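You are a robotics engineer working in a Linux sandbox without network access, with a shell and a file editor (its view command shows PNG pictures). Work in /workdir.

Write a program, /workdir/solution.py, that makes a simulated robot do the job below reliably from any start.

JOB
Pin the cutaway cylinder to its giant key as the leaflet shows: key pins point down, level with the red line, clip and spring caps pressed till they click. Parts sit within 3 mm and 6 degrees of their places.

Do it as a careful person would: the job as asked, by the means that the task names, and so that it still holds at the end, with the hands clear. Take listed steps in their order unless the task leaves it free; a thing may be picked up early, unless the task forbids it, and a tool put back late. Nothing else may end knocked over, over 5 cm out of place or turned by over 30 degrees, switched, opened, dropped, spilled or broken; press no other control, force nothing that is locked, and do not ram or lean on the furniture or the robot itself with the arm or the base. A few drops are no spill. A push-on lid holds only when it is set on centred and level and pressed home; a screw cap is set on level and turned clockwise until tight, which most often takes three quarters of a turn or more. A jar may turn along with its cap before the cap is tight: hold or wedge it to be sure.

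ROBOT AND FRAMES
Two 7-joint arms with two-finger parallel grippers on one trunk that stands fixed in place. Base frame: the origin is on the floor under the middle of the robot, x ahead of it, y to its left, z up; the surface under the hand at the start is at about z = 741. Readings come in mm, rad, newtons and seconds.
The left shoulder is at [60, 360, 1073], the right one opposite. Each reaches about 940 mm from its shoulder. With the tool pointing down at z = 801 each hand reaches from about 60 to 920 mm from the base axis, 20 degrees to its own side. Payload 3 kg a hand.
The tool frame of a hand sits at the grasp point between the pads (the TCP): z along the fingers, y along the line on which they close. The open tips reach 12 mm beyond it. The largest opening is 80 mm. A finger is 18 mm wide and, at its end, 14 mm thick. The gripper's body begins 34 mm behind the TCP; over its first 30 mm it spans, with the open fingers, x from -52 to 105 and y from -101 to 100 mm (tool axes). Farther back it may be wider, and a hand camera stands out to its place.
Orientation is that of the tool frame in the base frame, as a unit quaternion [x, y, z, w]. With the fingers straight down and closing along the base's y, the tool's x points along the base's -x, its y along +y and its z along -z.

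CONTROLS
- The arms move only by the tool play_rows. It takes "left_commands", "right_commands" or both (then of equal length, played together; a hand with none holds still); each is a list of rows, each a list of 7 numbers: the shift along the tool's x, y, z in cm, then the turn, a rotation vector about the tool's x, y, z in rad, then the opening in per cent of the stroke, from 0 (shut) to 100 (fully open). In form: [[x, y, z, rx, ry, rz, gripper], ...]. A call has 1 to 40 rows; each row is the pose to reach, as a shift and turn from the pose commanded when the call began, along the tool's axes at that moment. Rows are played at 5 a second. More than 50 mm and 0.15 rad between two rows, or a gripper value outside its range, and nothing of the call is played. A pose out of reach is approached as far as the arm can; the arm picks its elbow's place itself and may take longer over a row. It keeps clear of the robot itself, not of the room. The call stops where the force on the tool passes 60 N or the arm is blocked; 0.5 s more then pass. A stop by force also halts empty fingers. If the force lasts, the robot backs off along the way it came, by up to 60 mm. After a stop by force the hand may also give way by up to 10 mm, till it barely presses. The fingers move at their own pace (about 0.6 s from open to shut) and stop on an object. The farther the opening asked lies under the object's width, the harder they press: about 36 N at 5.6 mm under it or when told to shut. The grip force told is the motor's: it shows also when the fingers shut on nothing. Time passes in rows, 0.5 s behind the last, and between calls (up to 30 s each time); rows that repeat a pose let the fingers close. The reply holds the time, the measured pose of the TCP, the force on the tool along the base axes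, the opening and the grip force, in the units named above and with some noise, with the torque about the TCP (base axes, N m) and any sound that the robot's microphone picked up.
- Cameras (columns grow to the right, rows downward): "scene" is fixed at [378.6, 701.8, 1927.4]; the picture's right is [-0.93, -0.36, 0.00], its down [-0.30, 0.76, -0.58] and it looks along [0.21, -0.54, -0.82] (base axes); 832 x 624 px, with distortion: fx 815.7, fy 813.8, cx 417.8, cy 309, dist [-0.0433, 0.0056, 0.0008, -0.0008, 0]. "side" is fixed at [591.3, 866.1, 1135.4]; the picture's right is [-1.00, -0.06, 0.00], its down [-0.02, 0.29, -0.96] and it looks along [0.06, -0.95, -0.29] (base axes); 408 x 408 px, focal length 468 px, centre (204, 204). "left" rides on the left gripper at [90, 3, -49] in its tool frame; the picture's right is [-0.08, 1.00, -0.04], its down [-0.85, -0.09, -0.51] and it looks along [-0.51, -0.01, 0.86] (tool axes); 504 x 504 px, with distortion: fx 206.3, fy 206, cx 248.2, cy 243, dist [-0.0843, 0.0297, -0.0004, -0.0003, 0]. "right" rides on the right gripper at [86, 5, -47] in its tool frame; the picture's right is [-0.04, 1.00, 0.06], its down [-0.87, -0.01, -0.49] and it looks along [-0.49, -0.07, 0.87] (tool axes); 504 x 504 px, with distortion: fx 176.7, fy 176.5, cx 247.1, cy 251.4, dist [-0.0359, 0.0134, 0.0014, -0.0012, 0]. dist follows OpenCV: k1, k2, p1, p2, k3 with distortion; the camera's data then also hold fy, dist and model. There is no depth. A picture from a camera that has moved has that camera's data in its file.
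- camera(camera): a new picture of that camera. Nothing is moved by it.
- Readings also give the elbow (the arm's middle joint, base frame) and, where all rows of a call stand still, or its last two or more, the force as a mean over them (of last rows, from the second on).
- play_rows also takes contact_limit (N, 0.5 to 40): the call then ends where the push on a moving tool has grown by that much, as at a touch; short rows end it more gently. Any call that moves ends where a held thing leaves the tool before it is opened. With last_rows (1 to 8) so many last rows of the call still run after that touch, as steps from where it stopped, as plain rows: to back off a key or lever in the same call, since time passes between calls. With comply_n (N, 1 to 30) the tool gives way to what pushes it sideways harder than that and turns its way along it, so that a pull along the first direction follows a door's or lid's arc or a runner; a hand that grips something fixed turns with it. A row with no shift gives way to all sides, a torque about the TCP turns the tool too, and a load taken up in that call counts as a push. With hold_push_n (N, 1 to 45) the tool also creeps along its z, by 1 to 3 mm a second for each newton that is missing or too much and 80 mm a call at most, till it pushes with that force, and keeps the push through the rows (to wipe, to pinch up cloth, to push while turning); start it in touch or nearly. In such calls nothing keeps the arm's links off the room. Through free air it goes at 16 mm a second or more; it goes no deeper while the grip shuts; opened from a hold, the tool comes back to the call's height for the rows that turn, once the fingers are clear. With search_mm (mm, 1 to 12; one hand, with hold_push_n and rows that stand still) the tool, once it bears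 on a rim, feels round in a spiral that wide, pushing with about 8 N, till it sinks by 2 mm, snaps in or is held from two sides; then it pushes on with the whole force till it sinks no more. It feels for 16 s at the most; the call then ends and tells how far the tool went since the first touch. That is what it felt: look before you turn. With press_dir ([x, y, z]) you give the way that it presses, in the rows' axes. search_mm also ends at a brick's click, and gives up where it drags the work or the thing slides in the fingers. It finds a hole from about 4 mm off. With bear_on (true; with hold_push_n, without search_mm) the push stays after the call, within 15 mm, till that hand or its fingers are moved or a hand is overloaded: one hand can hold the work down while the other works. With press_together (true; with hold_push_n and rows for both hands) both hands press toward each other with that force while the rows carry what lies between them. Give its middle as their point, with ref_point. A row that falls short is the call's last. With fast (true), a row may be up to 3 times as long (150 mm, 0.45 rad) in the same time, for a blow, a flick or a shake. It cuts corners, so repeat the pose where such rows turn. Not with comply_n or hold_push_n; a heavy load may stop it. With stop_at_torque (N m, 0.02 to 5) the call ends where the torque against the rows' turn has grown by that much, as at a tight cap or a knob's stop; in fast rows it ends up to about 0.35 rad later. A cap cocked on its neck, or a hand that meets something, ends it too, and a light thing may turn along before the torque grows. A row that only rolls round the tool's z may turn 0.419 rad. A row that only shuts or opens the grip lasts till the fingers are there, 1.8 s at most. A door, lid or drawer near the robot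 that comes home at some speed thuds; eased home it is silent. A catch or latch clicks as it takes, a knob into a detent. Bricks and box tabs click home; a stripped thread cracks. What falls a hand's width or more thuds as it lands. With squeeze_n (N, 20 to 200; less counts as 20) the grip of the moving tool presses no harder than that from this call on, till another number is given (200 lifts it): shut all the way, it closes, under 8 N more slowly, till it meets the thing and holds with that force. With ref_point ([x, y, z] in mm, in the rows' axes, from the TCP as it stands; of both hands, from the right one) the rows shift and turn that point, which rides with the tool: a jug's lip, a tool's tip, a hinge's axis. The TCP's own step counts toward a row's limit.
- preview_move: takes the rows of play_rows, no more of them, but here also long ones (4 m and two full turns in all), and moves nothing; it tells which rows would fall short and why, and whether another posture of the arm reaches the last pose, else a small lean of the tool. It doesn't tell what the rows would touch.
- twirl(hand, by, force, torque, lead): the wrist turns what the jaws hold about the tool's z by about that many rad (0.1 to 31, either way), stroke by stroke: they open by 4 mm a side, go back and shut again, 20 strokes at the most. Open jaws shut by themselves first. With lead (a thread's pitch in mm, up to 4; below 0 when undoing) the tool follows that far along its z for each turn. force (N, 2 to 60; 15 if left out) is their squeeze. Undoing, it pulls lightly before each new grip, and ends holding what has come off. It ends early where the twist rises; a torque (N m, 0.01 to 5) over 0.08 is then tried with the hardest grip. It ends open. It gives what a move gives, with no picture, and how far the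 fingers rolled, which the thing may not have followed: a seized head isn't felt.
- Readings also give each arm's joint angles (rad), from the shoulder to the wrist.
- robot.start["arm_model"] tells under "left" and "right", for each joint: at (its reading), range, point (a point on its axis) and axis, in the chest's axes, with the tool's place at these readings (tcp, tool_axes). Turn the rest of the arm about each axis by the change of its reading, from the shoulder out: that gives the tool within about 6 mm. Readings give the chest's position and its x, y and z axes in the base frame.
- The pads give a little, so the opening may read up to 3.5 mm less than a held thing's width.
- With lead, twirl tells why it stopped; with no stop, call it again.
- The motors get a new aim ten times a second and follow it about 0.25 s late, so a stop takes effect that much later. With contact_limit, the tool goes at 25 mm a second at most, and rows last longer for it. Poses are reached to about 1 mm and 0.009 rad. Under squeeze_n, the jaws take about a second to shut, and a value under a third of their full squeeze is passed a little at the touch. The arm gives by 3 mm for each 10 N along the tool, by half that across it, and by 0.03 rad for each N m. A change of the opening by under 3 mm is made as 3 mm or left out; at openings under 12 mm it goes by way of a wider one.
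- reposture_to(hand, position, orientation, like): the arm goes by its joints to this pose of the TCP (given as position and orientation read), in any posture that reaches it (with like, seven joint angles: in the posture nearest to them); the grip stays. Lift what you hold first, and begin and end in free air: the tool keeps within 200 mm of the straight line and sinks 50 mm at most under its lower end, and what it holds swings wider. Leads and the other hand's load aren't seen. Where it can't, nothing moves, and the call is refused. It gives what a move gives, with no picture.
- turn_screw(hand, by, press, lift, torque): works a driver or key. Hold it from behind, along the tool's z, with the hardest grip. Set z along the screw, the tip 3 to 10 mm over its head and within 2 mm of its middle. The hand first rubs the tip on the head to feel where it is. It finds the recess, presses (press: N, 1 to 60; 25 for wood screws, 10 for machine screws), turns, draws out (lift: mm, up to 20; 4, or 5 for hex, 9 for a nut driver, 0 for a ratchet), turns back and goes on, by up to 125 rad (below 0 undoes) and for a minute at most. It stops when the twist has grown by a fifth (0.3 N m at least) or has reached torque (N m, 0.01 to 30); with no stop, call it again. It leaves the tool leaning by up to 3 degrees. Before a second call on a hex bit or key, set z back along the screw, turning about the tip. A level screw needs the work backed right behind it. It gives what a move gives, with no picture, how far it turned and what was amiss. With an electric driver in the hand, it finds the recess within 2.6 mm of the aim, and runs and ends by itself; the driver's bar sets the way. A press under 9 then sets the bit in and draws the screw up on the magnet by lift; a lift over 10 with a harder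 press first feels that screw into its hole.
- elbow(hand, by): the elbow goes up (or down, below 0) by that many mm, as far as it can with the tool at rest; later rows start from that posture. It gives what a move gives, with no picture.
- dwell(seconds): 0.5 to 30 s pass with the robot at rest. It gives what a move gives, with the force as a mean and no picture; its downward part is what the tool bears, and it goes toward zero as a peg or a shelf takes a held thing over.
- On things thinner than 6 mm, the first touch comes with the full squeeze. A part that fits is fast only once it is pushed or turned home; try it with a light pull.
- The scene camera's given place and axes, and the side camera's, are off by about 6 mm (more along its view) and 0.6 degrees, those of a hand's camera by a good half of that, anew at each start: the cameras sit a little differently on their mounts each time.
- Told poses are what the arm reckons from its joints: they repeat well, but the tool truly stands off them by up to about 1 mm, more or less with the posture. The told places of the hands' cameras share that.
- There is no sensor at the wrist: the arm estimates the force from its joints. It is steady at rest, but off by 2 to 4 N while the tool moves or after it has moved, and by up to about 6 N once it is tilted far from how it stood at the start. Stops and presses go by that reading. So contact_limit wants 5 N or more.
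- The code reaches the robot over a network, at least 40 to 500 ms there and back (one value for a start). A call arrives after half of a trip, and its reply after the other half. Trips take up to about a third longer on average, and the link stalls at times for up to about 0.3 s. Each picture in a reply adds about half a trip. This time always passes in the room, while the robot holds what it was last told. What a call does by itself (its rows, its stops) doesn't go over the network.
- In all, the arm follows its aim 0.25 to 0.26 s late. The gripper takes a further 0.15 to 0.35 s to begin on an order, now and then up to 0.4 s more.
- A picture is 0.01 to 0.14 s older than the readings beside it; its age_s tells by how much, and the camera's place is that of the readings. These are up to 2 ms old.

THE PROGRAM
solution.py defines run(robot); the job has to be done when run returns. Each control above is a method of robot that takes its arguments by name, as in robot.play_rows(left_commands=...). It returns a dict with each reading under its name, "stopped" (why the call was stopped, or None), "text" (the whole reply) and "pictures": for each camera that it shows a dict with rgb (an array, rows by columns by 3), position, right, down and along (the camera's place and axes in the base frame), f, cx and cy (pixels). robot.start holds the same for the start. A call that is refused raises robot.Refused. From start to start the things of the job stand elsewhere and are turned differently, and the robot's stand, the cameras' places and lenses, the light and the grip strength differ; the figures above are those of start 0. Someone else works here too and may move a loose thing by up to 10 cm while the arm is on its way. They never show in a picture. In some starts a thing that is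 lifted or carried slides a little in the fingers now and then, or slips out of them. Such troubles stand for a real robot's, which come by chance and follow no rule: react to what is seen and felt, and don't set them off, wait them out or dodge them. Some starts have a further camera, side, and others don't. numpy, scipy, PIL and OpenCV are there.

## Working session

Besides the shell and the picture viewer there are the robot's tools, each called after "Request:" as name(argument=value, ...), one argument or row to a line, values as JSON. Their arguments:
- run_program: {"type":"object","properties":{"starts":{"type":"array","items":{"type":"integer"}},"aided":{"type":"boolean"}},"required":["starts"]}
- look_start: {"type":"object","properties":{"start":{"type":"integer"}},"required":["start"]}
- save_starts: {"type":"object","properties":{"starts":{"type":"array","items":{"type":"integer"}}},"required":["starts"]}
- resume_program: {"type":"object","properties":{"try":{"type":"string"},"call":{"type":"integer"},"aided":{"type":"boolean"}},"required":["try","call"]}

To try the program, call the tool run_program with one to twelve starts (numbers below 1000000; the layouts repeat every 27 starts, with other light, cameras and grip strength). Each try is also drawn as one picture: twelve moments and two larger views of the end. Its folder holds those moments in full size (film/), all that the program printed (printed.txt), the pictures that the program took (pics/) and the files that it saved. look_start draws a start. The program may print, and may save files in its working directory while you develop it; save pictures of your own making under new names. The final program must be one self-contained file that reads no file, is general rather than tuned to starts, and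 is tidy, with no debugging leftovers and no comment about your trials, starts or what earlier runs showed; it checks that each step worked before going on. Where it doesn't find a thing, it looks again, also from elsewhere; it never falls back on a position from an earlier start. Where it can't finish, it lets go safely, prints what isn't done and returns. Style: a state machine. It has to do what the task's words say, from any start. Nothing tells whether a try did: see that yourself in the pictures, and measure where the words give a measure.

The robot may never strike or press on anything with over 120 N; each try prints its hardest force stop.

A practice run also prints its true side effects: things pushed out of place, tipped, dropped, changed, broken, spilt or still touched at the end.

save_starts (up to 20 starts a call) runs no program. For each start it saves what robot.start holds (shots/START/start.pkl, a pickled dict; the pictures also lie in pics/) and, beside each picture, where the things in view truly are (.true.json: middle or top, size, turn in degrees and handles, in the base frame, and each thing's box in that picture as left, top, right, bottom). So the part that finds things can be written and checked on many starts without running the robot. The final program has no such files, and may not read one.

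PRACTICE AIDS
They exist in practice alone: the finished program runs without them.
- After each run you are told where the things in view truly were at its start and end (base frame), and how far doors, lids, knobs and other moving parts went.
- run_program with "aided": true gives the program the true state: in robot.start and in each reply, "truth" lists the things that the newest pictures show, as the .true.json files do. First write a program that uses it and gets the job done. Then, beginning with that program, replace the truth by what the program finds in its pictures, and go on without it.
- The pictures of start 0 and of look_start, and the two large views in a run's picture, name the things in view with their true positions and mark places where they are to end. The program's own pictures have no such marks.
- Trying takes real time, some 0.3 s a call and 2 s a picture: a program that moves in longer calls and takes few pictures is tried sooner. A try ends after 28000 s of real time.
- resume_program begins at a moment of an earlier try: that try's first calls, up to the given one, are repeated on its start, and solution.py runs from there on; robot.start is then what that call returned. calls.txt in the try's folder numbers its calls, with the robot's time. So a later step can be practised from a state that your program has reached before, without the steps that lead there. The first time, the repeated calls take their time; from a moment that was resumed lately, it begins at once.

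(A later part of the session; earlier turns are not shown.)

View /workdir/v/b.png

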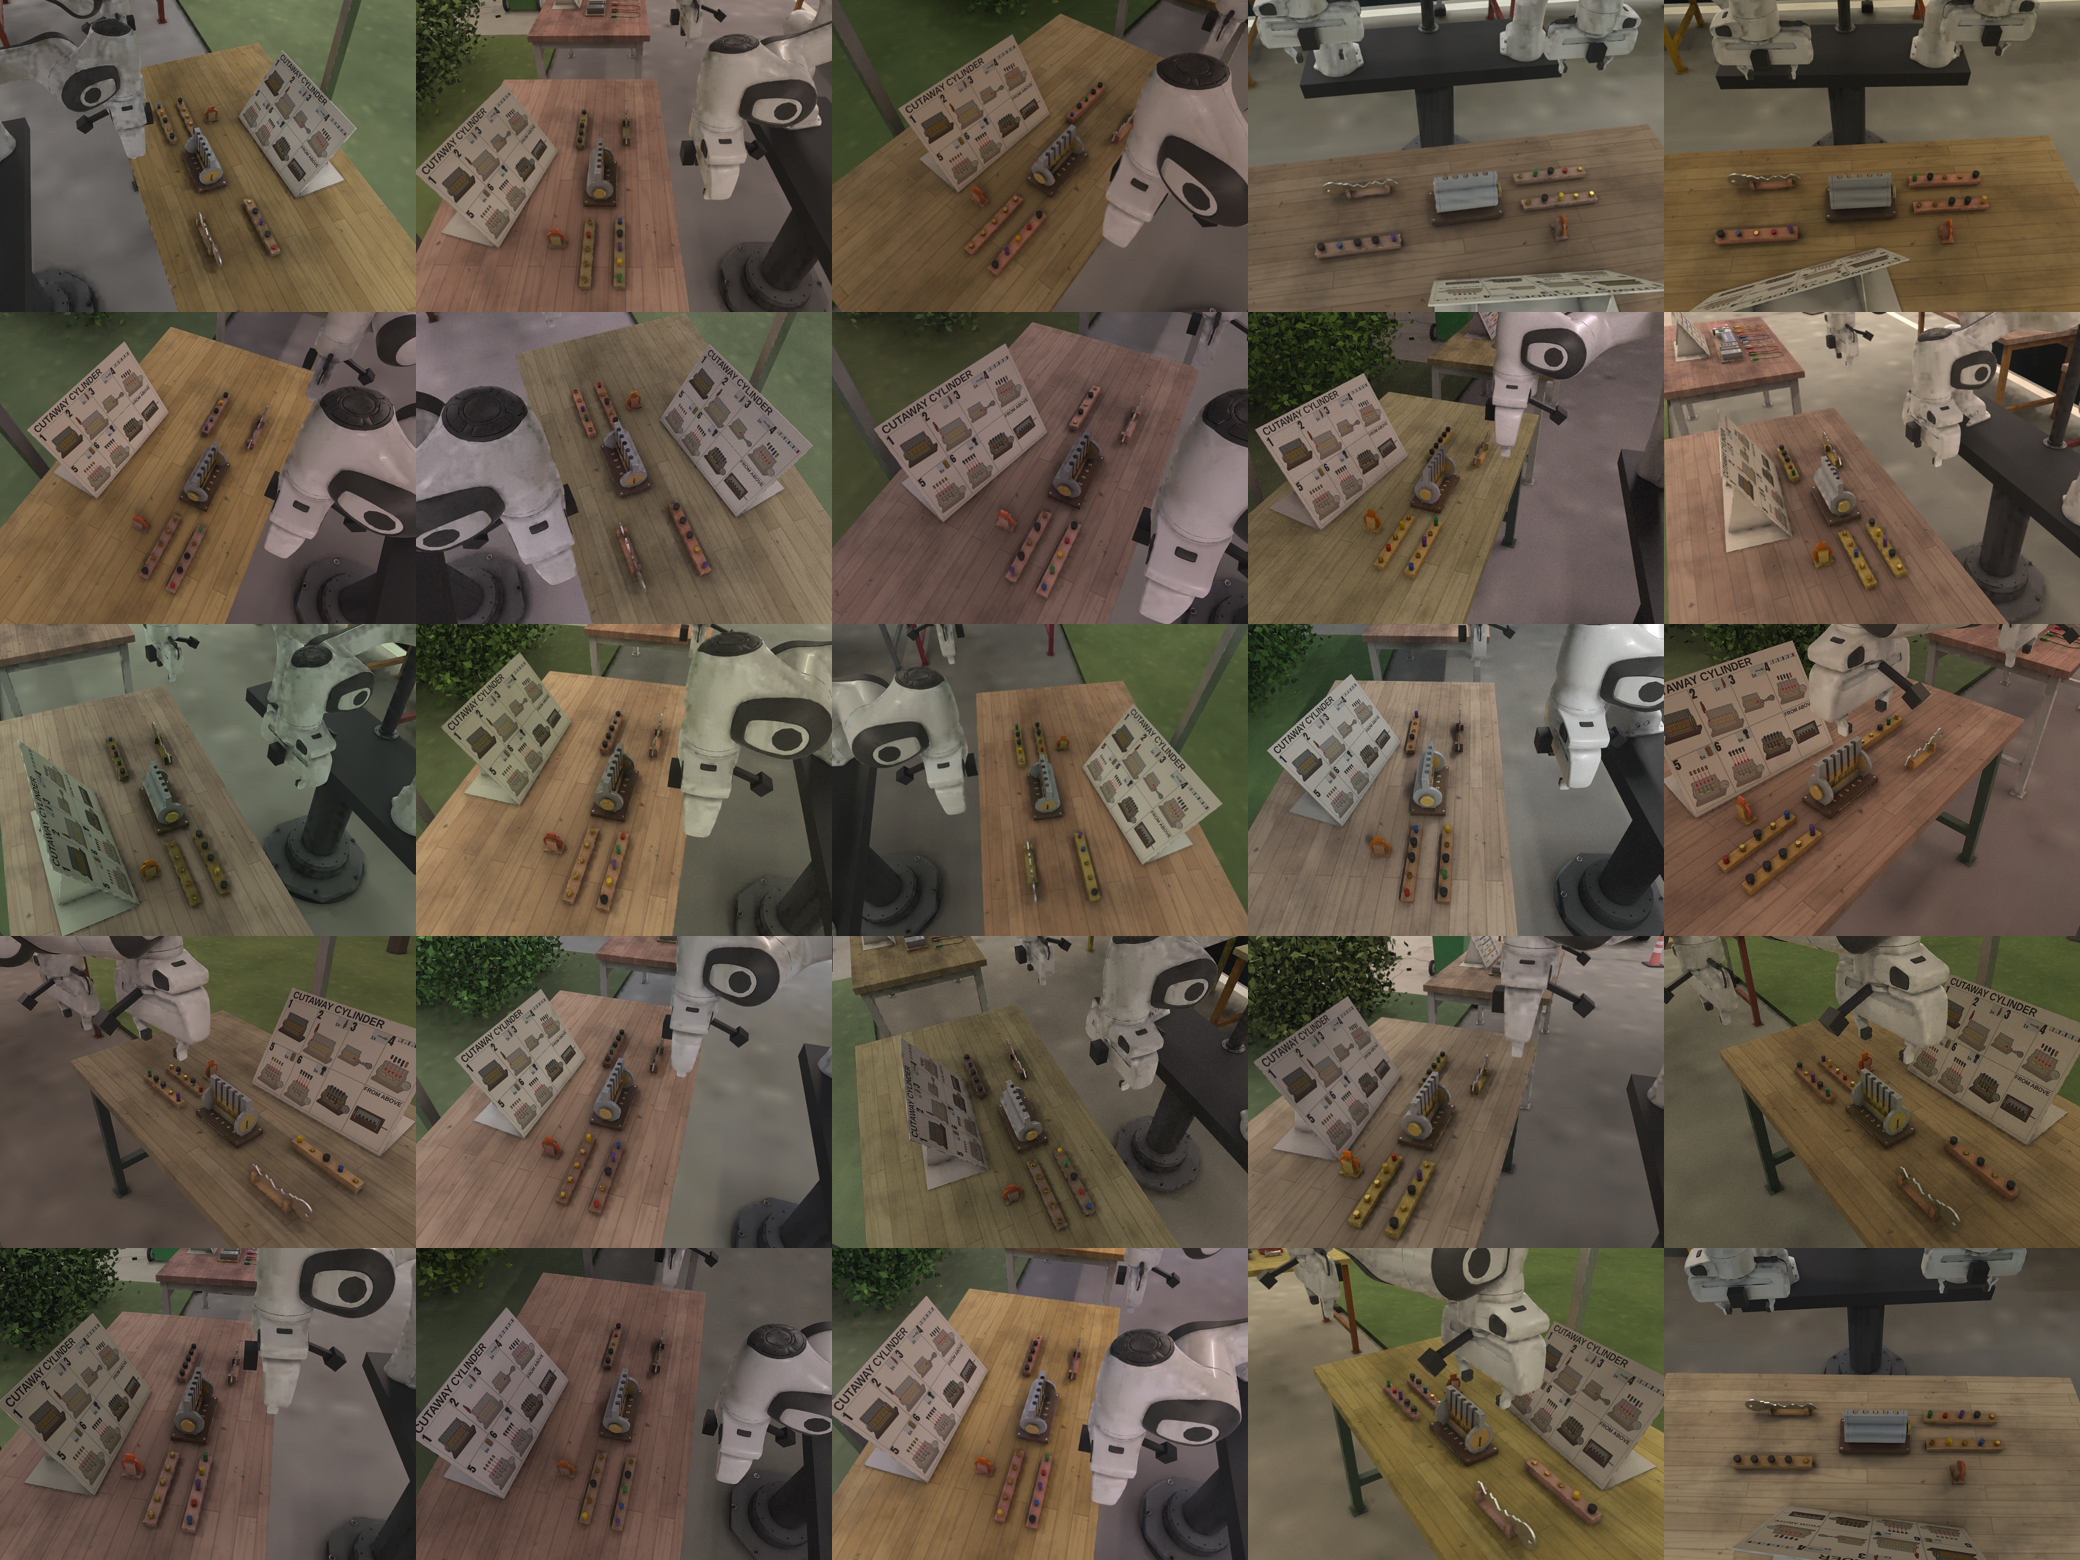

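```bash
mkdir -p /workdir/dev && cd /workdir && cat > dev/base.py <<'E'
import numpy as np, cv2, pickle
from scipy.spatial.transform import Rotation as Rot

DOWN = np.diag([-1.0, 1.0, -1.0])
def rz(a): return Rot.from_rotvec([0,0,a]).as_matrix()
def ry(a): return Rot.from_rotvec([0,a,0]).as_matrix()
def rx(a): return Rot.from_rotvec([a,0,0]).as_matrix()
def att(yaw=0, lean=0, roll=0):
    """degrees; lean>0: fingers point away from the robot"""
    return rz(np.radians(yaw)) @ rx(np.radians(roll)) @ ry(-np.radians(lean)) @ DOWN

class Arm:
    def __init__(s, robot, side):
        s.robot, s.side = robot, side
        s.read(robot.start); s.cp, s.cR = s.p.copy(), s.R.copy(); s.grip = 100 if s.w>78 else (0 if s.gf>5 else s.w/0.8)
    def read(s, r):
        s.r = r
        s.p = np.array(r[s.side+'_position'], float); s.R = Rot.from_quat(r[s.side+'_orientation']).as_matrix()
        s.f = np.array(r[s.side+'_ft_force'], float); s.w = r[s.side+'_grip_width']; s.gf = r[s.side+'_grip_force']
    def rows(s, way, step=40, turn=0.12):
        out=[]; p0,R0=s.cp,s.cR
        for p,R,g in way:
            p=np.array(p,float)
            rv=Rot.from_matrix(R0.T@R).as_rotvec()
            n=int(max(1,np.ceil(np.linalg.norm(p-p0)/step),np.ceil(np.linalg.norm(rv)/turn)))
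            for i in range(1,n+1):
                out.append((p0+(p-p0)*i/n, R0@Rot.from_rotvec(rv*i/n).as_matrix(), g))
            p0,R0=p,R
        return out
    def play(s, poses, **kw):
        for k in range(0,len(poses),40):
            ch=poses[k:k+40]
            rows=[[*(s.cR.T@(p-s.cp)/10), *Rot.from_matrix(s.cR.T@R).as_rotvec(), g] for p,R,g in ch]
            rows=[[float(v) for v in r] for r in rows]
            r=s.robot.play_rows(**{s.side+'_commands':rows}, **kw)
            s.read(r); s.cp,s.cR,s.grip=ch[-1]
            if r['stopped'] or 'hold_push_n' in kw or 'comply_n' in kw:
                s.cp,s.cR=s.p.copy(),s.R.copy()
                if r['stopped']: print('STOP',r['stopped']); break
        return r
    def go(s,p,R=None,g=None,step=40,hold=0,**kw):
        R=s.cR if R is None else R; g=s.grip if g is None else g
        ps=s.rows([(p,R,g)],step); ps+=ps[-1:]*hold
        return s.play(ps,**kw)
    def log(s,tag=''):
        print(tag,s.side,'t',s.r['clock'],'p',s.p,'err',(s.p-s.cp).round(2),'rerr',Rot.from_matrix(s.R@s.cR.T).as_rotvec().round(4),'f',s.f,'tq',s.r[s.side+'_wrist_torque'],'w',s.w,s.gf, s.r.get('sound',''))
SHOTS=[]
def snap(robot,cam,tag=''):
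    r=robot.camera(camera=cam)
    p=dict(r['pictures'][cam]); p['cam']=cam; p['tag']=tag
    p['r']={k:v for k,v in r.items() if k!='pictures'}
    SHOTS.append(p); return p
def dump(): pickle.dump(SHOTS,open('shots.pkl','wb'))
E
cat > dev/e1.py <<'E'
def run(robot):
    L,R=Arm(robot,'left'),Arm(robot,'right')
    print([m for m in dir(robot) if not m.startswith('_')])
    print(robot.start.get('truth'))
    def v(A,p,a):
        r=A.go(p,a); A.log(); snap(robot,A.side,str(p)); return r
    r=v(L,[720,100,980],att(0,0))
    print(r['text'], r.keys(), r['pictures'].keys())
    v(L,[740,10,900],att(0,0))
    v(L,[720,10,880],att(0,30))
    v(L,[690,10,830],att(0,45))
    v(L,[690,10,900],att(0,45))
    v(L,[880,-50,950],att(0,45))
    v(L,[780,100,950],att(0,20))
    v(L,[830,220,860],att(0,20))
    v(L,[730,260,850],att(0,20))
    v(L,[760,130,880],att(-80,10))
    L.go([600,350,1000],att(0,0))
    snap(robot,'scene'); snap(robot,'side')
    v(R,[670,-250,870],att(0,20))
    v(R,[810,-260,850],att(0,20))
    v(R,[760,-120,880],att(80,10))
    v(R,[740,-10,900],att(0,0))
    R.go([600,-350,1000],att(0,0))
    dump()
E
cat dev/base.py dev/e1.py > solution.py
```

```text
(no output)
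```

Request:
run_program(
  starts=[0],
  aided=true,
)

```text
start 0: the program ran to its end; ended at 36 s after 32 calls; force stops 0; side effects: none; picture: runs/004_start0/film.png
truly, at the start (base frame, mm): giant key middle [660.0, -253.0, 776.0], turned -91.0 degrees; red key pin middle [693.0, 307.0, 758.0], turned -91.0 degrees; driver pin middle [826.0, -216.0, 756.0], turned -91.0 degrees; green key pin middle [694.0, 351.0, 763.0], turned -91.0 degrees; driver pin middle [775.0, 175.0, 756.0], turned -91.0 degrees; blue key pin middle [777.0, 262.0, 760.0], turned -91.0 degrees; driver pin middle [827.0, -173.0, 756.0], turned -91.0 degrees; purple key pin middle [692.0, 264.0, 765.0], turned -91.0 degrees; driver pin middle [776.0, 218.0, 756.0], turned -91.0 degrees; yellow key pin middle [824.0, -303.0, 762.0], turned -91.0 degrees; driver pin middle [825.0, -260.0, 756.0], turned -91.0 degrees; spring cap middle [690.0, 177.0, 761.0], turned -91.0 degrees; spring cap middle [779.0, 349.0, 761.0], turned -91.0 degrees; spring cap middle [778.0, 305.0, 761.0], turned -91.0 degrees; spring cap middle [691.0, 220.0, 761.0], turned -91.0 degrees; spring cap middle [823.0, -347.0, 761.0], turned -91.0 degrees
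truly, at the end (base frame, mm): giant key middle [660.0, -253.0, 776.0], turned -91.0 degrees; red key pin middle [693.0, 307.0, 758.0], turned -91.0 degrees; driver pin middle [826.0, -216.0, 756.0], turned -91.0 degrees; green key pin middle [694.0, 351.0, 763.0], turned -91.0 degrees; driver pin middle [775.0, 175.0, 756.0], turned -91.0 degrees; blue key pin middle [777.0, 262.0, 760.0], turned -91.0 degrees; driver pin middle [827.0, -173.0, 756.0], turned -91.0 degrees; purple key pin middle [692.0, 264.0, 765.0], turned -91.0 degrees; driver pin middle [776.0, 218.0, 756.0], turned -91.0 degrees; yellow key pin middle [824.0, -303.0, 762.0], turned -91.0 degrees; driver pin middle [825.0, -260.0, 756.0], turned -91.0 degrees; spring cap middle [690.0, 177.0, 761.0], turned -91.0 degrees; spring cap middle [779.0, 349.0, 761.0], turned -91.0 degrees; spring cap middle [778.0, 305.0, 761.0], turned -91.0 degrees; spring cap middle [691.0, 220.0, 761.0], turned -91.0 degrees; spring cap middle [823.0, -347.0, 761.0], turned -91.0 degrees
bow: [47.1, -351.1, 1399.1]
left joints allow a turn about the tool's z of: [4.363, -1.745]
chest position: [-0.4, 0.0, 1073.0]
chest axes: [[1.0, -0.0001, 0.0003], [0.0001, 1.0, -0.0001], [-0.0003, 0.0001, 1.0]] dict_keys(['stopped', 'text', 'clock', 'left_position', 'left_orientation', 'left_ft_force', 'left_wrist_torque', 'left_grip_width', 'left_grip_force', 'left_joint angles', 'left_elbow', 'right_position', 'right_orientation', 'right_ft_force', 'right_wrist_torque', 'right_grip_width', 'right_grip_force', 'right_joint angles', 'right_elbow', "left joints allow a turn about the tool's z of", 'chest position', 'chest axes', 'truth', 'pictures']) dict_keys([])
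 left t 3.5 p [740.2  10.3 900.6] err [0.2 0.3 0.6] rerr [0.002 0.    0.   ] f [ 1.7  0.2 -0.1] tq [-0.15, 0.0, -0.2] w 80.0 0.1 
 left t 5.2 p [719.9  10.3 880.1] err [-0.1  0.3  0.1] rerr [ 0.0004 -0.0003  0.0063] f [-0.6  0.  -0.6] tq [-0.52, -0.04, 0.08] w 80.0 0.1 
 left t 6.6 p [689.6  10.1 830.5] err [-0.4  0.1  0.5] rerr [-0.0071  0.0014  0.0014] f [-1.1 -0.2  1.9] tq [-0.27, 0.11, 0.05] w 80.0 0.1 
 left t 7.7 p [689.7  10.3 899.9] err [-0.3  0.3 -0.1] rerr [-0.0008  0.0014  0.0018] f [ 0.4 -1.1 -0.8] tq [-0.22, 0.1, -0.07] w 80.0 0.1 
 left t 10.1 p [879.6 -49.4 949.8] err [-0.4  0.6 -0.2] rerr [0.0022 0.0014 0.0052] f [ 0.1  0.1 -1.6] tq [-0.14, -0.13, -0.09] w 80.0 0.1 
 left t 12.8 p [779.8  99.8 949.8] err [-0.2 -0.2 -0.2] rerr [ 0.0007 -0.0026 -0.0039] f [ 0.9  0.7 -0.5] tq [-0.38, 0.08, -0.02] w 80.0 0.1 
 left t 15.1 p [829.9 218.7 859.9] err [-0.1 -1.3 -0.1] rerr [-0.0003 -0.0006  0.002 ] f [-0.5  0.2  0.3] tq [-0.13, 0.04, -0.23] w 80.0 0.0 
 left t 17.1 p [729.8 259.4 850.4] err [-0.2 -0.6  0.4] rerr [-0.0003 -0.0006  0.002 ] f [0.7 0.8 0.8] tq [-0.17, 0.02, -0.29] w 80.0 0.0 
 left t 20.2 p [760.2 129.2 879.4] err [ 0.2 -0.8 -0.6] rerr [-0.0006  0.0046 -0.0072] f [-2.7 -0.5 -0.5] tq [-0.18, -0.19, 0.0] w 80.0 0.1 
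 right t 26.0 p [ 670.  -250.4  870.1] err [ 0.  -0.4  0.1] rerr [-0.0023  0.0033  0.0016] f [0.6 1.2 0.3] tq [-0.08, 0.05, 0.04] w 80.0 0.1 
 right t 27.5 p [ 809.7 -260.2  850.5] err [-0.3 -0.2  0.5] rerr [-0.0023  0.0053  0.0016] f [0.3 0.4 0.4] tq [-0.14, -0.02, -0.04] w 80.0 0.1 
 right t 30.6 p [ 760.4 -120.2  880.4] err [ 0.4 -0.2  0.4] rerr [-0.0001 -0.0035  0.0037] f [-0.4 -1.1  2.2] tq [0.24, -0.13, -0.07] w 80.0 0.2 
 right t 33.7 p [739.8  -9.7 899.9] err [-0.2  0.3 -0.1] rerr [-0.002  0.004 -0.008] f [ 1.1 -0.8  1.5] tq [0.13, -0.03, 0.08] w 80.0 0.1
```

```bash
cd /workdir && ls runs/004_start0 runs/004_start0/pics; head -c 600 runs/004_start0/printed.txt; cat > dev/mont.py <<'E'
import sys,pickle,numpy as np
from PIL import Image, ImageDraw
def mont(ims,out,cols=2,scale=2,labels=None):
    ims=[Image.fromarray(i) if isinstance(i,np.ndarray) else i for i in ims]
    ims=[i.resize((int(i.width*scale),int(i.height*scale)),Image.BICUBIC) for i in ims]
    w=max(i.width for i in ims);h=max(i.height for i in ims)
    W=Image.new('RGB',(w*min(cols,len(ims)),h*((len(ims)+cols-1)//cols)))
    for k,i in enumerate(ims):
        W.paste(i,(w*(k%cols),h*(k//cols)))
        if labels: ImageDraw.Draw(W).text((w*(k%cols)+3,h*(k//cols)+3),str(labels[k]),fill=(255,255,0))
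    W.save(out)
if __name__=='__main__':
    S=pickle.load(open(sys.argv[1]+'/shots.pkl','rb'))
    idx=eval(sys.argv[2]); cols=int(sys.argv[3]); sc=float(sys.argv[4])
    ims=[S[i]['rgb'][::-1,::-1][60:] if S[i]['cam'] in('left','right') else S[i]['rgb'] for i in idx]
    if len(sys.argv)>5:
        x0,y0,x1,y1=eval(sys.argv[5]); ims=[i[y0:y1,x0:x1] for i in ims]
    mont([np.ascontiguousarray(i) for i in ims],'v/m.png',cols,sc,[f"{i} {S[i]['tag']}" for i in idx])
E
python3 dev/mont.py runs/004_start0 "[1,2,3,5]" 2 1.8
```

```text
runs/004_start0:
calls.txt
film
film.png
pics
printed.txt
shots.pkl
solution.py

runs/004_start0/pics:
000_left.json
000_left.png
000_right.json
000_right.png
000_scene.json
000_scene.png
000_side.json
000_side.png
002_left.json
002_left.png
004_left.json
004_left.png
007_left.json
007_left.png
009_left.json
009_left.png
011_left.json
011_left.png
013_left.json
013_left.png
016_left.json
016_left.png
018_left.json
018_left.png
020_left.json
020_left.png
023_left.json
023_left.png
025_scene.json
025_scene.png
026_side.json
026_side.png
028_right.json
028_right.png
030_right.json
030_right.png
033_right.json
033_right.png
035_right.json
035_right.png
['Refused', 'start']
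[{'name': 'giant key', 'centre': [660.0, -253.0, 776.0], 'size': [199.0, 5.0, 54.0], 'yaw': -91.0, 'tilt': 0, 'foot_top_z': [749.0, 803.0]}, {'name': 'red key pin', 'centre': [693.0, 307.0, 758.0], 'size': [13.0, 13.0, 26.0], 'yaw': -91.0, 'tilt': 0, 'foot_top_z': [745.0, 771.0]}, {'name': 'driver pin', 'centre': [826.0, -216.0, 756.0], 'size': [13.0, 13.0, 23.0], 'yaw': -91.0, 'tilt': 0, 'foot_top_z': [745.0, 767.0]}, {'name': 'green key pin', 'centre': [694.0, 351.0, 763.0], 'size': [13.0, 13.0, 38.0], 'yaw': -91.0, 'tilt': 0, 'foot_top_z': [745.0, 782.0]}, {'name': 'dri
```

View /workdir/v/m.png

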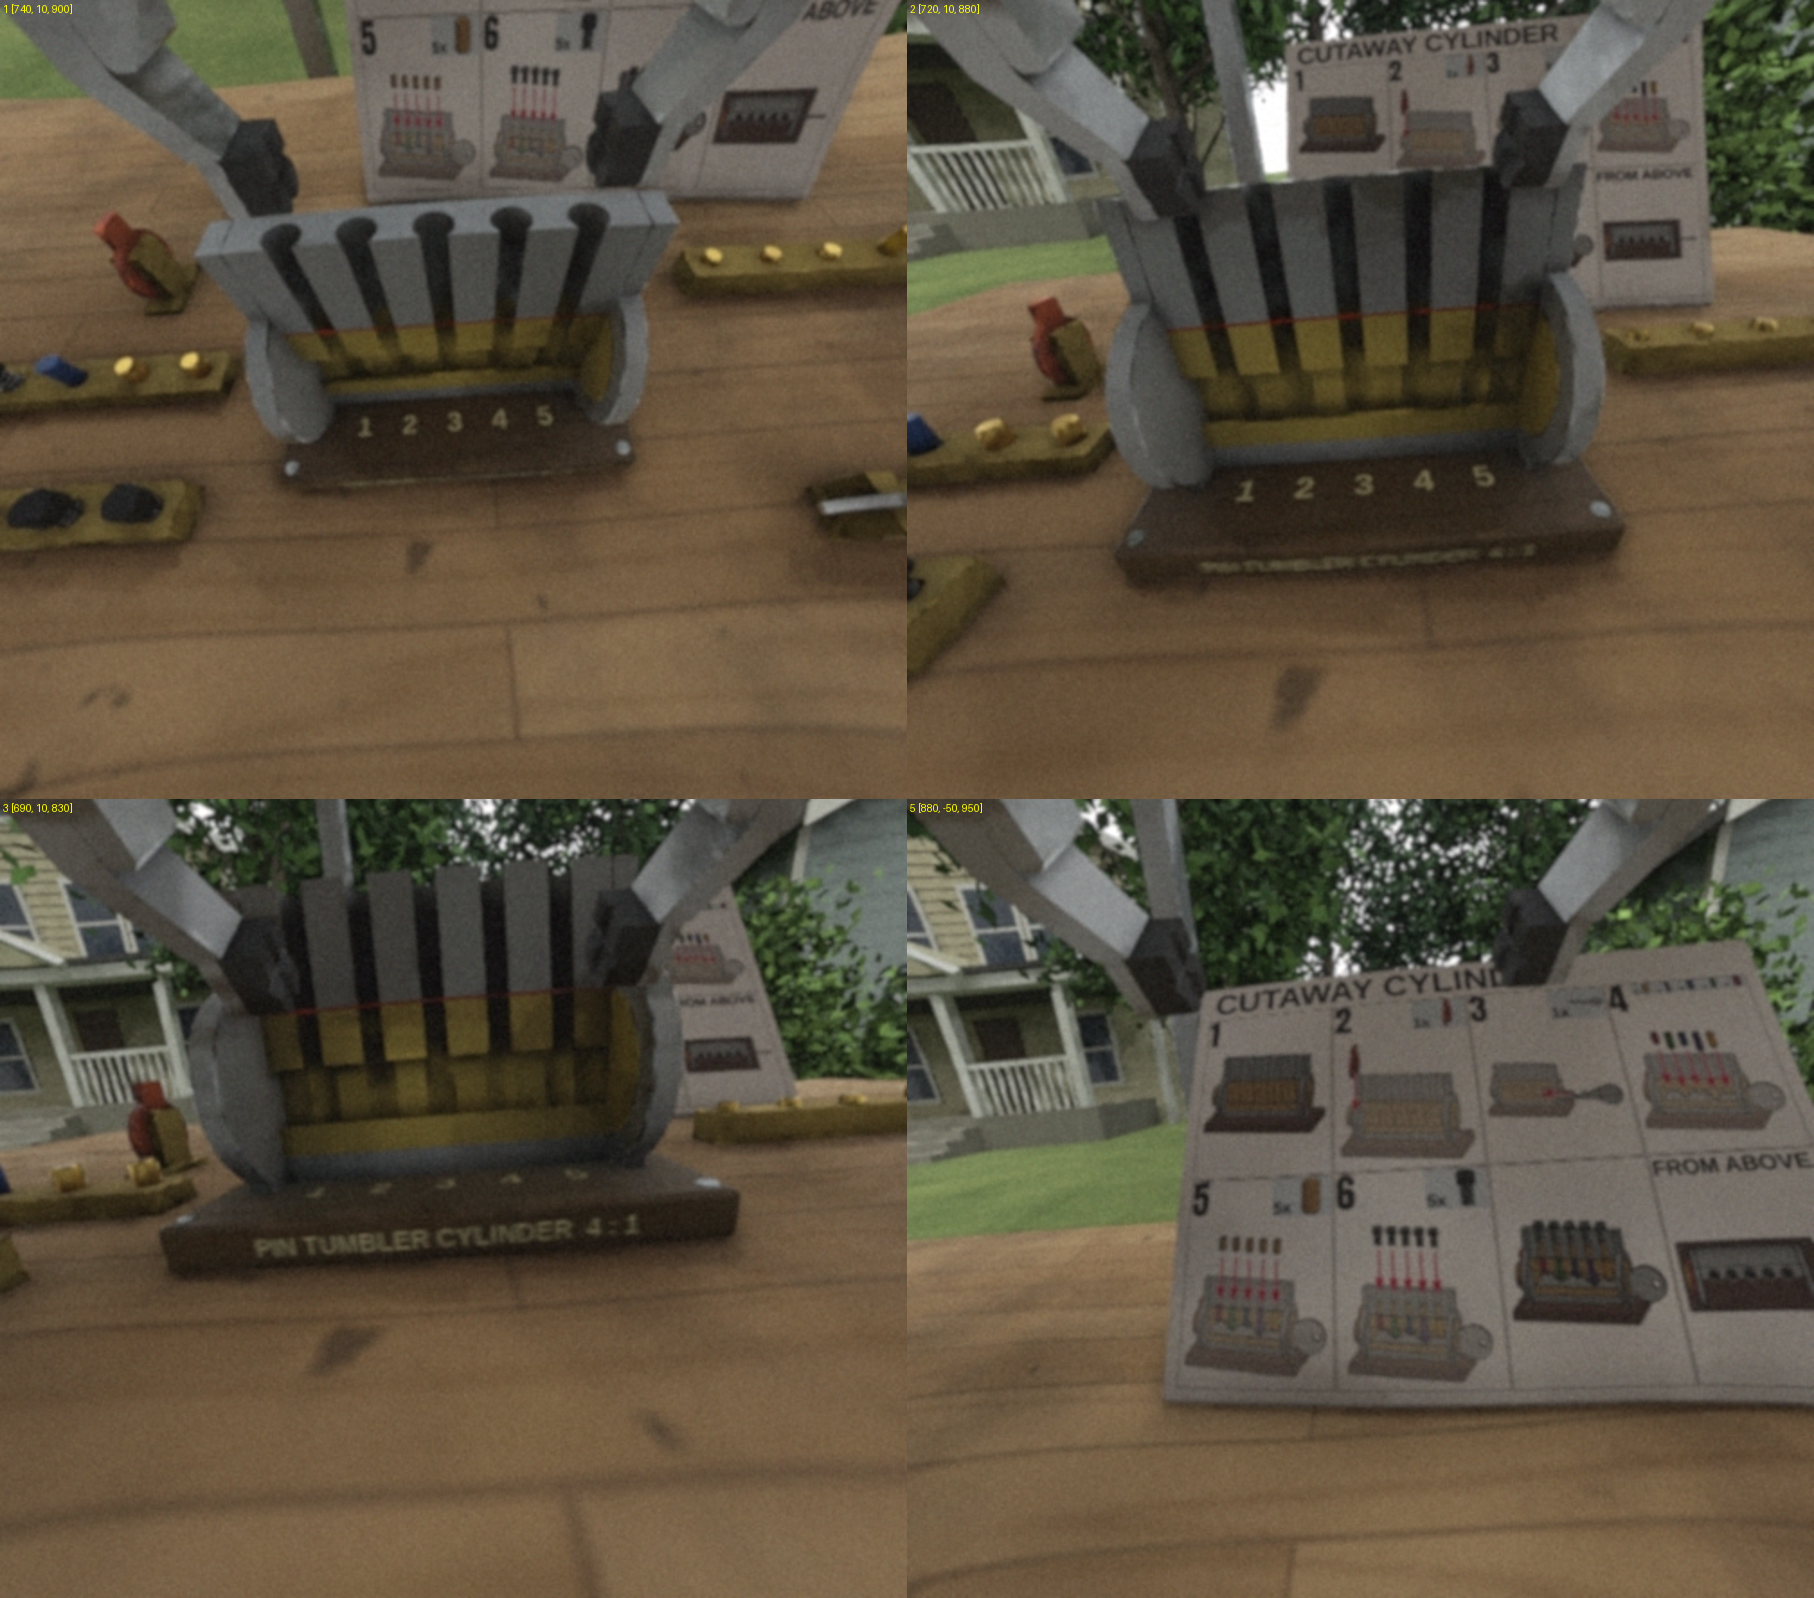

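```bash
cd /workdir && python3 dev/mont.py runs/004_start0 "[7,8,9,12,13,14]" 2 1.8 "0,30,504,330"
```

```text
(no output)
```

View /workdir/v/m.png

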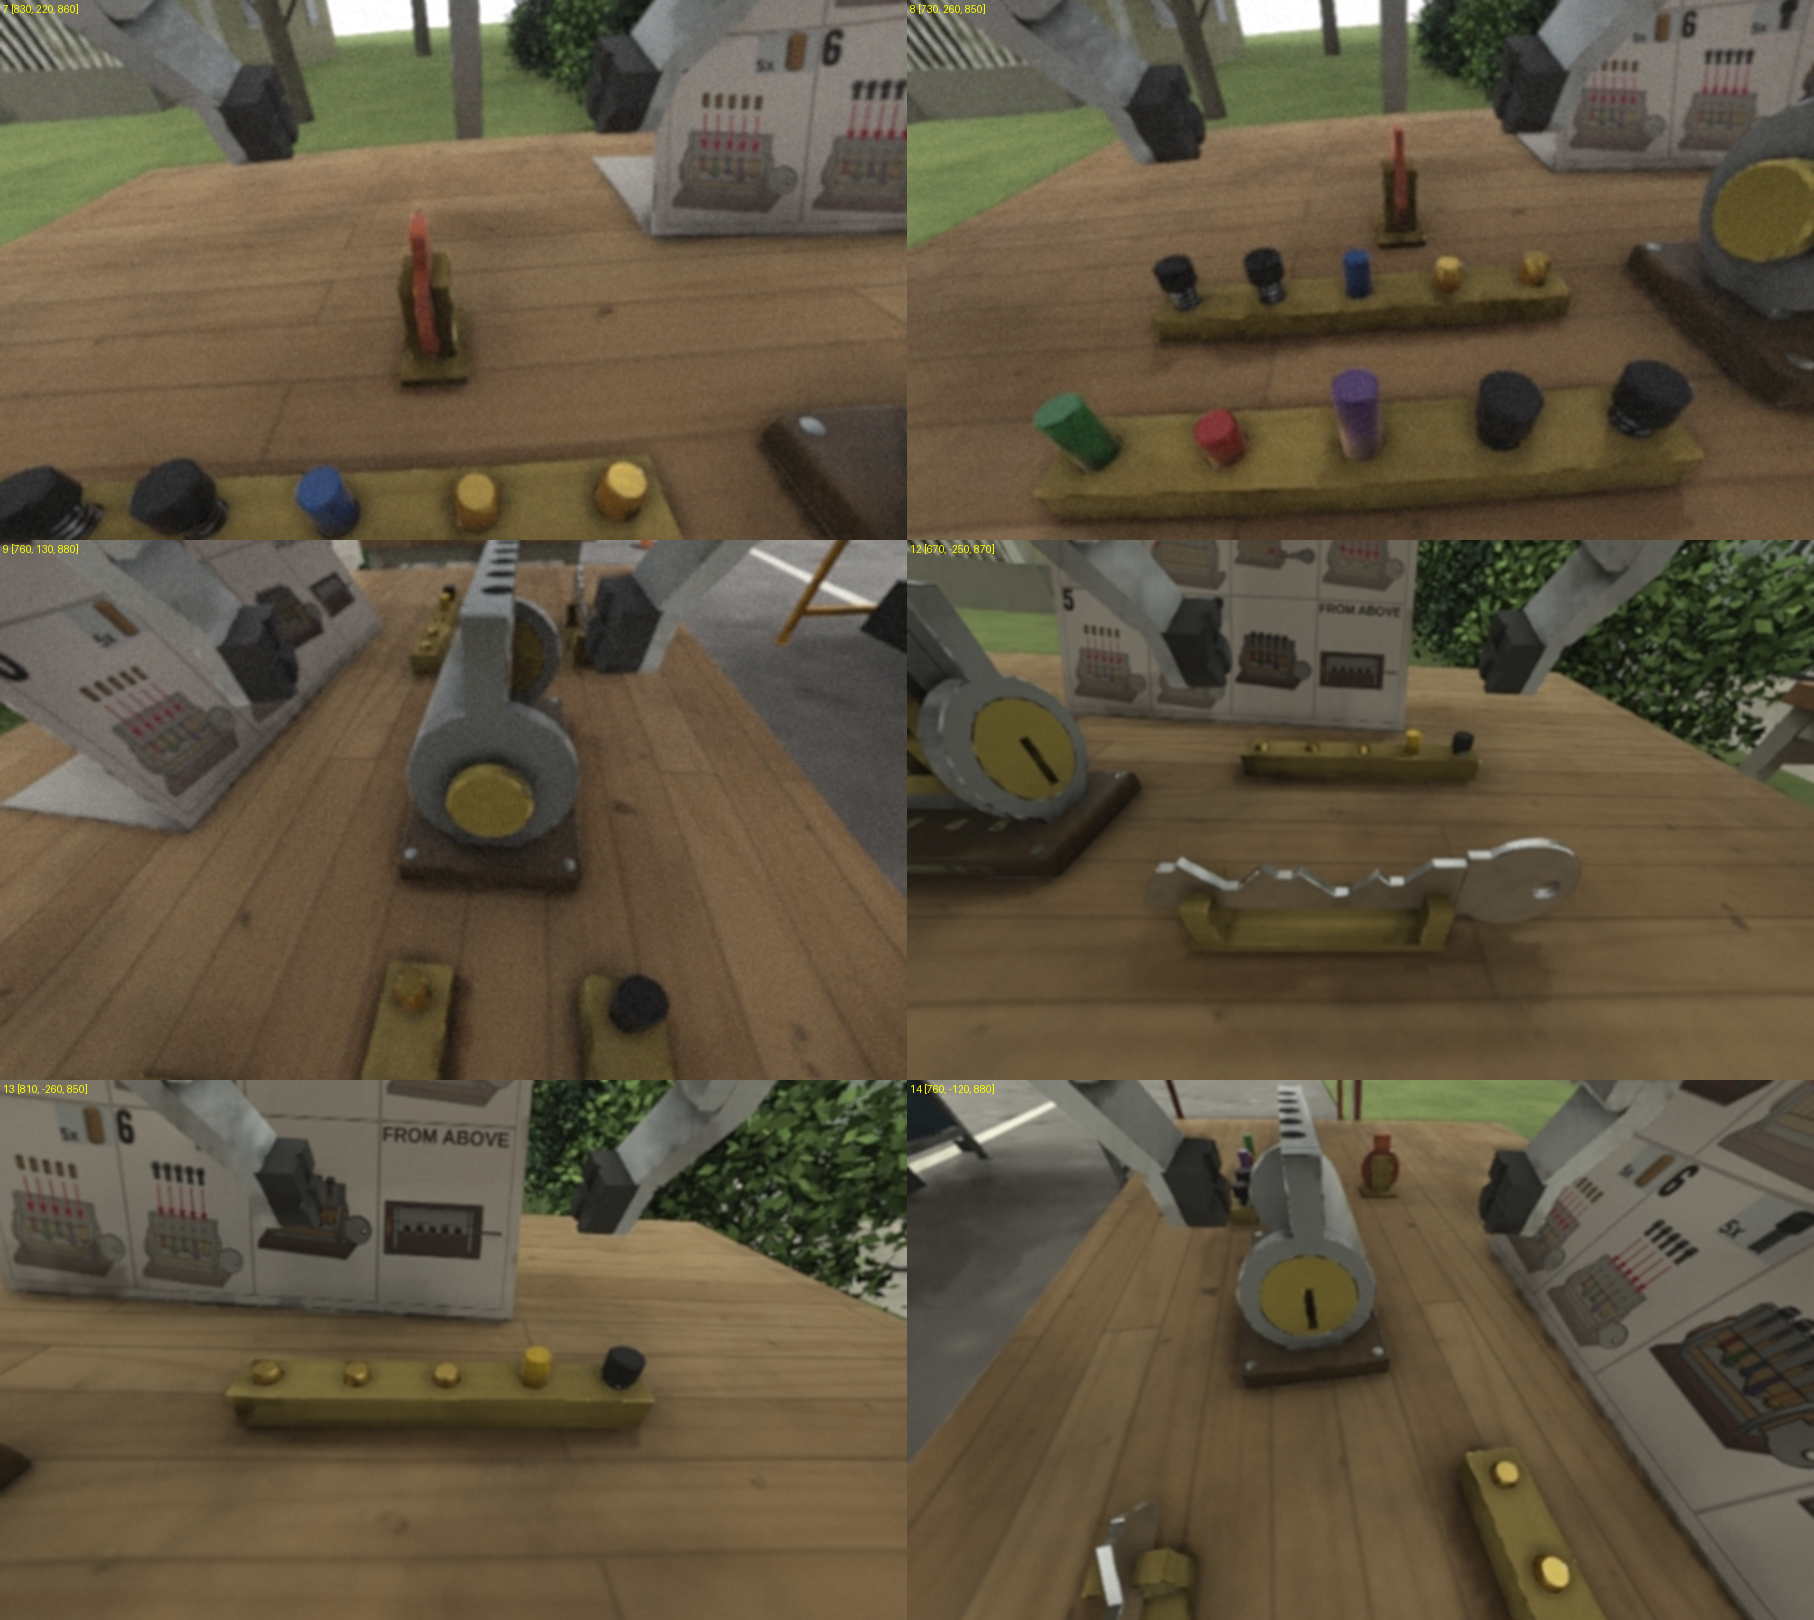

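```bash
cd /workdir && cat > dev/geo.py <<'E'
import numpy as np, cv2, pickle, itertools
from scipy.spatial.transform import Rotation as Rot
from scipy.optimize import least_squares
from PIL import Image, ImageDraw
from mont import mont
np.set_printoptions(precision=2,suppress=True,linewidth=200)
class Cam:
    def __init__(s,p,fix=None):
        s.pic=p; s.rgb=p['rgb']; s.C=np.array(p['position'],float)
        M=np.array([p['right'],p['down'],p['along']],float).T
        u,_,vt=np.linalg.svd(M); s.M=u@vt
        s.K=np.array([[p['f'],0,p['cx']],[0,p.get('fy',p['f']),p['cy']],[0,0,1.]]); s.d=np.array(p.get('dist',np.zeros(5)),float)
        if fix is not None:
            s.C=s.C+s.M@fix[:3]; s.M=s.M@Rot.from_rotvec(fix[3:6]).as_matrix()
    def proj(s,P):
        q=(np.asarray(P,float)-s.C)@s.M; z=np.maximum(q[...,2],1e-3)
        x=q[...,0]/z;y=q[...,1]/z;r=x*x+y*y;k1,k2,p1,p2,k3=s.d
        g=1+r*(k1+r*(k2+r*k3))
        return np.stack([s.K[0,0]*(x*g+2*p1*x*y+p2*(r+2*x*x))+s.K[0,2],s.K[1,1]*(y*g+p1*(r+2*y*y)+2*p2*x*y)+s.K[1,2]],-1)
    def norm(s,uv):
        return cv2.undistortPointsIter(np.asarray(uv,float).reshape(-1,1,2),s.K,s.d,None,None,(3,40,1e-9)).reshape(-1,2)
    def ray(s,uv):
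        n=s.norm(uv); d=np.c_[n,np.ones(len(n))]@s.M.T
        return d/np.linalg.norm(d,axis=1)[:,None]
    def onz(s,uv,z):
        d=s.ray(uv); return s.C+d*((z-s.C[2])/d[:,2])[:,None]
def tri(cams,uvs):
    A=np.zeros((3,3));b=np.zeros(3)
    for c,uv in zip(cams,uvs):
        d=c.ray(uv)[0];P=np.eye(3)-np.outer(d,d);A+=P;b+=P@c.C
    return np.linalg.solve(A,b)
def ortho(c,o,eu,ev,ur,vr,res=5,grid=10,gain=1.3):
    u=np.arange(ur[0],ur[1],np.sign(ur[1]-ur[0])/res);v=np.arange(vr[0],vr[1],np.sign(vr[1]-vr[0])/res)
    P=np.array(o,float)+u[None,:,None]*np.array(eu)+v[:,None,None]*np.array(ev)
    m=c.proj(P).astype(np.float32)
    im=cv2.remap(c.rgb,m[...,0],m[...,1],cv2.INTER_CUBIC)
    im=Image.fromarray(np.clip(im*float(gain),0,255).astype(np.uint8));d=ImageDraw.Draw(im,'RGBA')
    if grid:
        for g in np.arange(np.ceil(min(ur)/grid)*grid,max(ur),grid):
            x=abs(g-ur[0])*res; d.line([x,0,x,im.height],fill=(0,255,255,50)); d.text((x+2,im.height-12),f'{g:g}',fill=(255,255,255))
        for g in np.arange(np.ceil(min(vr)/grid)*grid,max(vr),grid):
            y=abs(g-vr[0])*res; d.line([0,y,im.width,y],fill=(0,255,255,50)); d.text((2,y),f'{g:g}',fill=(255,255,255))
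    return im
def calib(pics,verbose=True):
    sift=cv2.SIFT_create(contrastThreshold=0.012)
    F=[]
    for p in pics:
        g=cv2.cvtColor(p['rgb'],cv2.COLOR_RGB2GRAY); k,d=sift.detectAndCompute(g,None)
        c=Cam(p); uv=np.array([q.pt for q in k])-0.25; n=c.norm(uv); n=np.c_[n,np.ones(len(n))]; n/=np.linalg.norm(n,axis=1)[:,None]
        F.append((c,n,d))
    pairs=[]
    def epi(a,b,na,nb):
        da=na@a.M.T;db=nb@b.M.T;t=b.C-a.C;t=t/np.linalg.norm(t)
        ca=np.cross(t,da);cb=np.cross(t,db)
        return (ca*db).sum(1)/np.sqrt((ca**2).sum(1)+(cb**2).sum(1))*a.K[0,0]
    for i,j in itertools.combinations(range(len(F)),2):
        m=cv2.BFMatcher().knnMatch(F[i][2],F[j][2],2)
        m=np.array([(a.queryIdx,a.trainIdx) for a,b in m if a.distance<0.75*b.distance])
        if len(m)<10 or np.linalg.norm(F[i][0].C-F[j][0].C)<5: continue
        na,nb=F[i][1][m[:,0]],F[j][1][m[:,1]]
        ok=(abs(epi(F[i][0],F[j][0],na,nb))<4)&(np.linalg.norm(na-nb,axis=1)>0.02)
        if ok.sum()>10: pairs.append((i,j,na[ok],nb[ok]))
    def res(x):
        C=[Cam(p,x) for p in pics]
        return np.concatenate([epi(C[i],C[j],a,b) for i,j,a,b in pairs])
    r=least_squares(res,np.zeros(6),loss='cauchy',f_scale=0.3,x_scale=[1,1,1,.003,.003,.003])
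    if verbose: print('calib',len(r.fun),np.median(abs(res(np.zeros(6)))),np.median(abs(r.fun)),r.x[:3],np.degrees(r.x[3:]))
    return r.x
E
cat > /tmp/a.py <<'E'
import sys; sys.path.insert(0,'dev')
from geo import *
S=pickle.load(open('runs/004_start0/shots.pkl','rb'))
fx={c:calib([p for p in S if p['cam']==c]) for c in('left','right')}
C=[Cam(p,fx.get(p['cam'])) for p in S]
def px(x,y,col,row,h,y0): return [503-((x-col*907+.5)/1.8-.5),503-((y-row*h+.5)/1.8-.5+60+y0)]
print('screw FL',tri([C[1],C[2],C[9]],[px(292,468,0,0,799,0),px(1136,538,1,0,799,0),px(571,864,0,1,540,30)]))
print('screw FR',tri([C[1],C[2],C[14]],[px(622,448,0,0,799,0),px(1600,509,1,0,799,0),px(1251,1365,1,2,540,30)]))
print('screw BL',tri([C[7],C[9]],[px(812,426,0,0,540,30),px(410,854,0,1,540,30)]))
print('hole1',tri([C[1],C[9]],[px(281,235,0,0,799,0),px(497,590,0,1,540,30)]))
print('hole5',tri([C[1],C[14]],[px(588,213,0,0,799,0),px(1293,1135,1,2,540,30)]))
print('keyway',tri([C[12],C[14]],[px(1039,760,1,1,540,30),px(1311,1309,1,2,540,30)]))
print('stub',tri([C[8],C[9]],[px(1760,213,1,0,540,30),px(489,804,0,1,540,30)]))
print('clip top',tri([C[7],C[14]],[px(419,215,0,0,540,30),px(1382,1136,1,2,540,30)]))
E
python3 /tmp/a.py
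```

```text
calib 1519 0.3947901210806243 0.23769420932784618 [-2.12 -0.43 -0.02] [-0.09  0.31 -0.3 ]
calib 218 0.7010219157692779 0.1386966547778946 [-2.83 -4.71 -3.71] [-0.36  0.23 -0.2 ]
screw FL [706.06 102.54 758.55]
screw FR [703.2  -72.7  756.09]
screw BL [791.56  98.79 755.9 ]
hole1 [748.5   63.71 872.1 ]
hole5 [746.98 -35.83 869.54]
keyway [744.76 -63.56 788.51]
stub [749.09 102.35 797.54]
clip top [863.32 231.37 807.64]
```

```bash
cd /workdir && cat >> dev/base.py <<'E'
def kit_truth(robot):
    T=robot.start['truth']
    key=[t for t in T if t['name']=='giant key'][0]
    pins=[t for t in T if 'pin' in t['name'] or 'cap' in t['name']]
    c=np.array([t['centre'][:2] for t in pins])
    a=np.radians(key['yaw']+90)
    l=(c-key['centre'][:2])@rz(a)[:2,:2]
    g=[l[:,1]<200,(l[:,1]>200)&(l[:,0]<65),(l[:,1]>200)&(l[:,0]>65)]
    d=np.concatenate([c[m]-c[m].mean(0) for m in g if m.any()]); v=np.linalg.svd(d)[2][0]; v*=np.sign(v[1]); a=np.arctan2(-v[0],v[1])
    o=np.array([*key['centre'][:2],pins[0]['foot_top_z'][0]-4])+rz(a)@[80,267,0]
    return o,np.degrees(a)
def lookpose(target,d,yaw,lean):
    R=att(yaw,lean)
    return np.array(target,float)-R@[88-0.5*d,0,-48+0.866*d],R
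E
cat > dev/e2.py <<'E'
def run(robot):
    L,R=Arm(robot,'left'),Arm(robot,'right')
    o,a=kit_truth(robot); print(o,a)
    W=lambda *p:o+rz(np.radians(a))@p
    def v(A,p,yaw,lean):
        A.go(W(*p),att(a+yaw,lean),hold=1); A.log(); q=snap(robot,A.side,f'{p} {yaw} {lean}'); q['kit']=(o,a)
    def m(A,p,yaw,lean): A.go(W(*p),att(a+yaw,lean))
    v(L,[-10,30,200],0,0)
    v(L,[30,0,165],0,-5)
    v(L,[10,30,165],-40,0)
    v(L,[0,-10,165],30,5)
    v(L,[-60,0,125],0,35)
    v(L,[-60,85,90],0,45)
    m(L,[-40,85,170],0,10)
    v(L,[55,85,160],0,0)
    v(L,[0,100,165],-70,0)
    v(L,[0,130,110],-85,25)
    v(L,[-20,125,90],-60,40)
    m(L,[0,200,130],-60,25)
    v(L,[100,255,90],-70,35)
    v(L,[90,220,100],0,20)
    v(L,[-80,250,75],0,35)
    v(L,[-30,250,100],0,0)
    m(L,[-100,330,250],0,0)
    v(R,[-70,-270,120],0,5)
    v(R,[-125,-270,70],0,40)
    v(R,[-125,-220,70],0,40)
    m(R,[-100,-270,130],0,30)
    v(R,[65,-270,85],0,35)
    v(R,[85,-270,100],0,15)
    v(R,[0,-130,110],85,25)
    v(R,[-20,-115,90],60,40)
    v(R,[0,-100,165],70,0)
    v(R,[10,-30,165],40,0)
    v(R,[30,0,165],0,-5)
    v(R,[0,10,165],-30,5)
    v(R,[-60,0,125],0,35)
    m(R,[-60,-50,220],0,35)
    v(R,[150,-150,220],0,45)
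    v(R,[150,0,220],0,45)
    m(R,[-100,-330,250],0,0)
    dump()
E
cat dev/base.py dev/e2.py > solution.py
```

```text
(no output)
```

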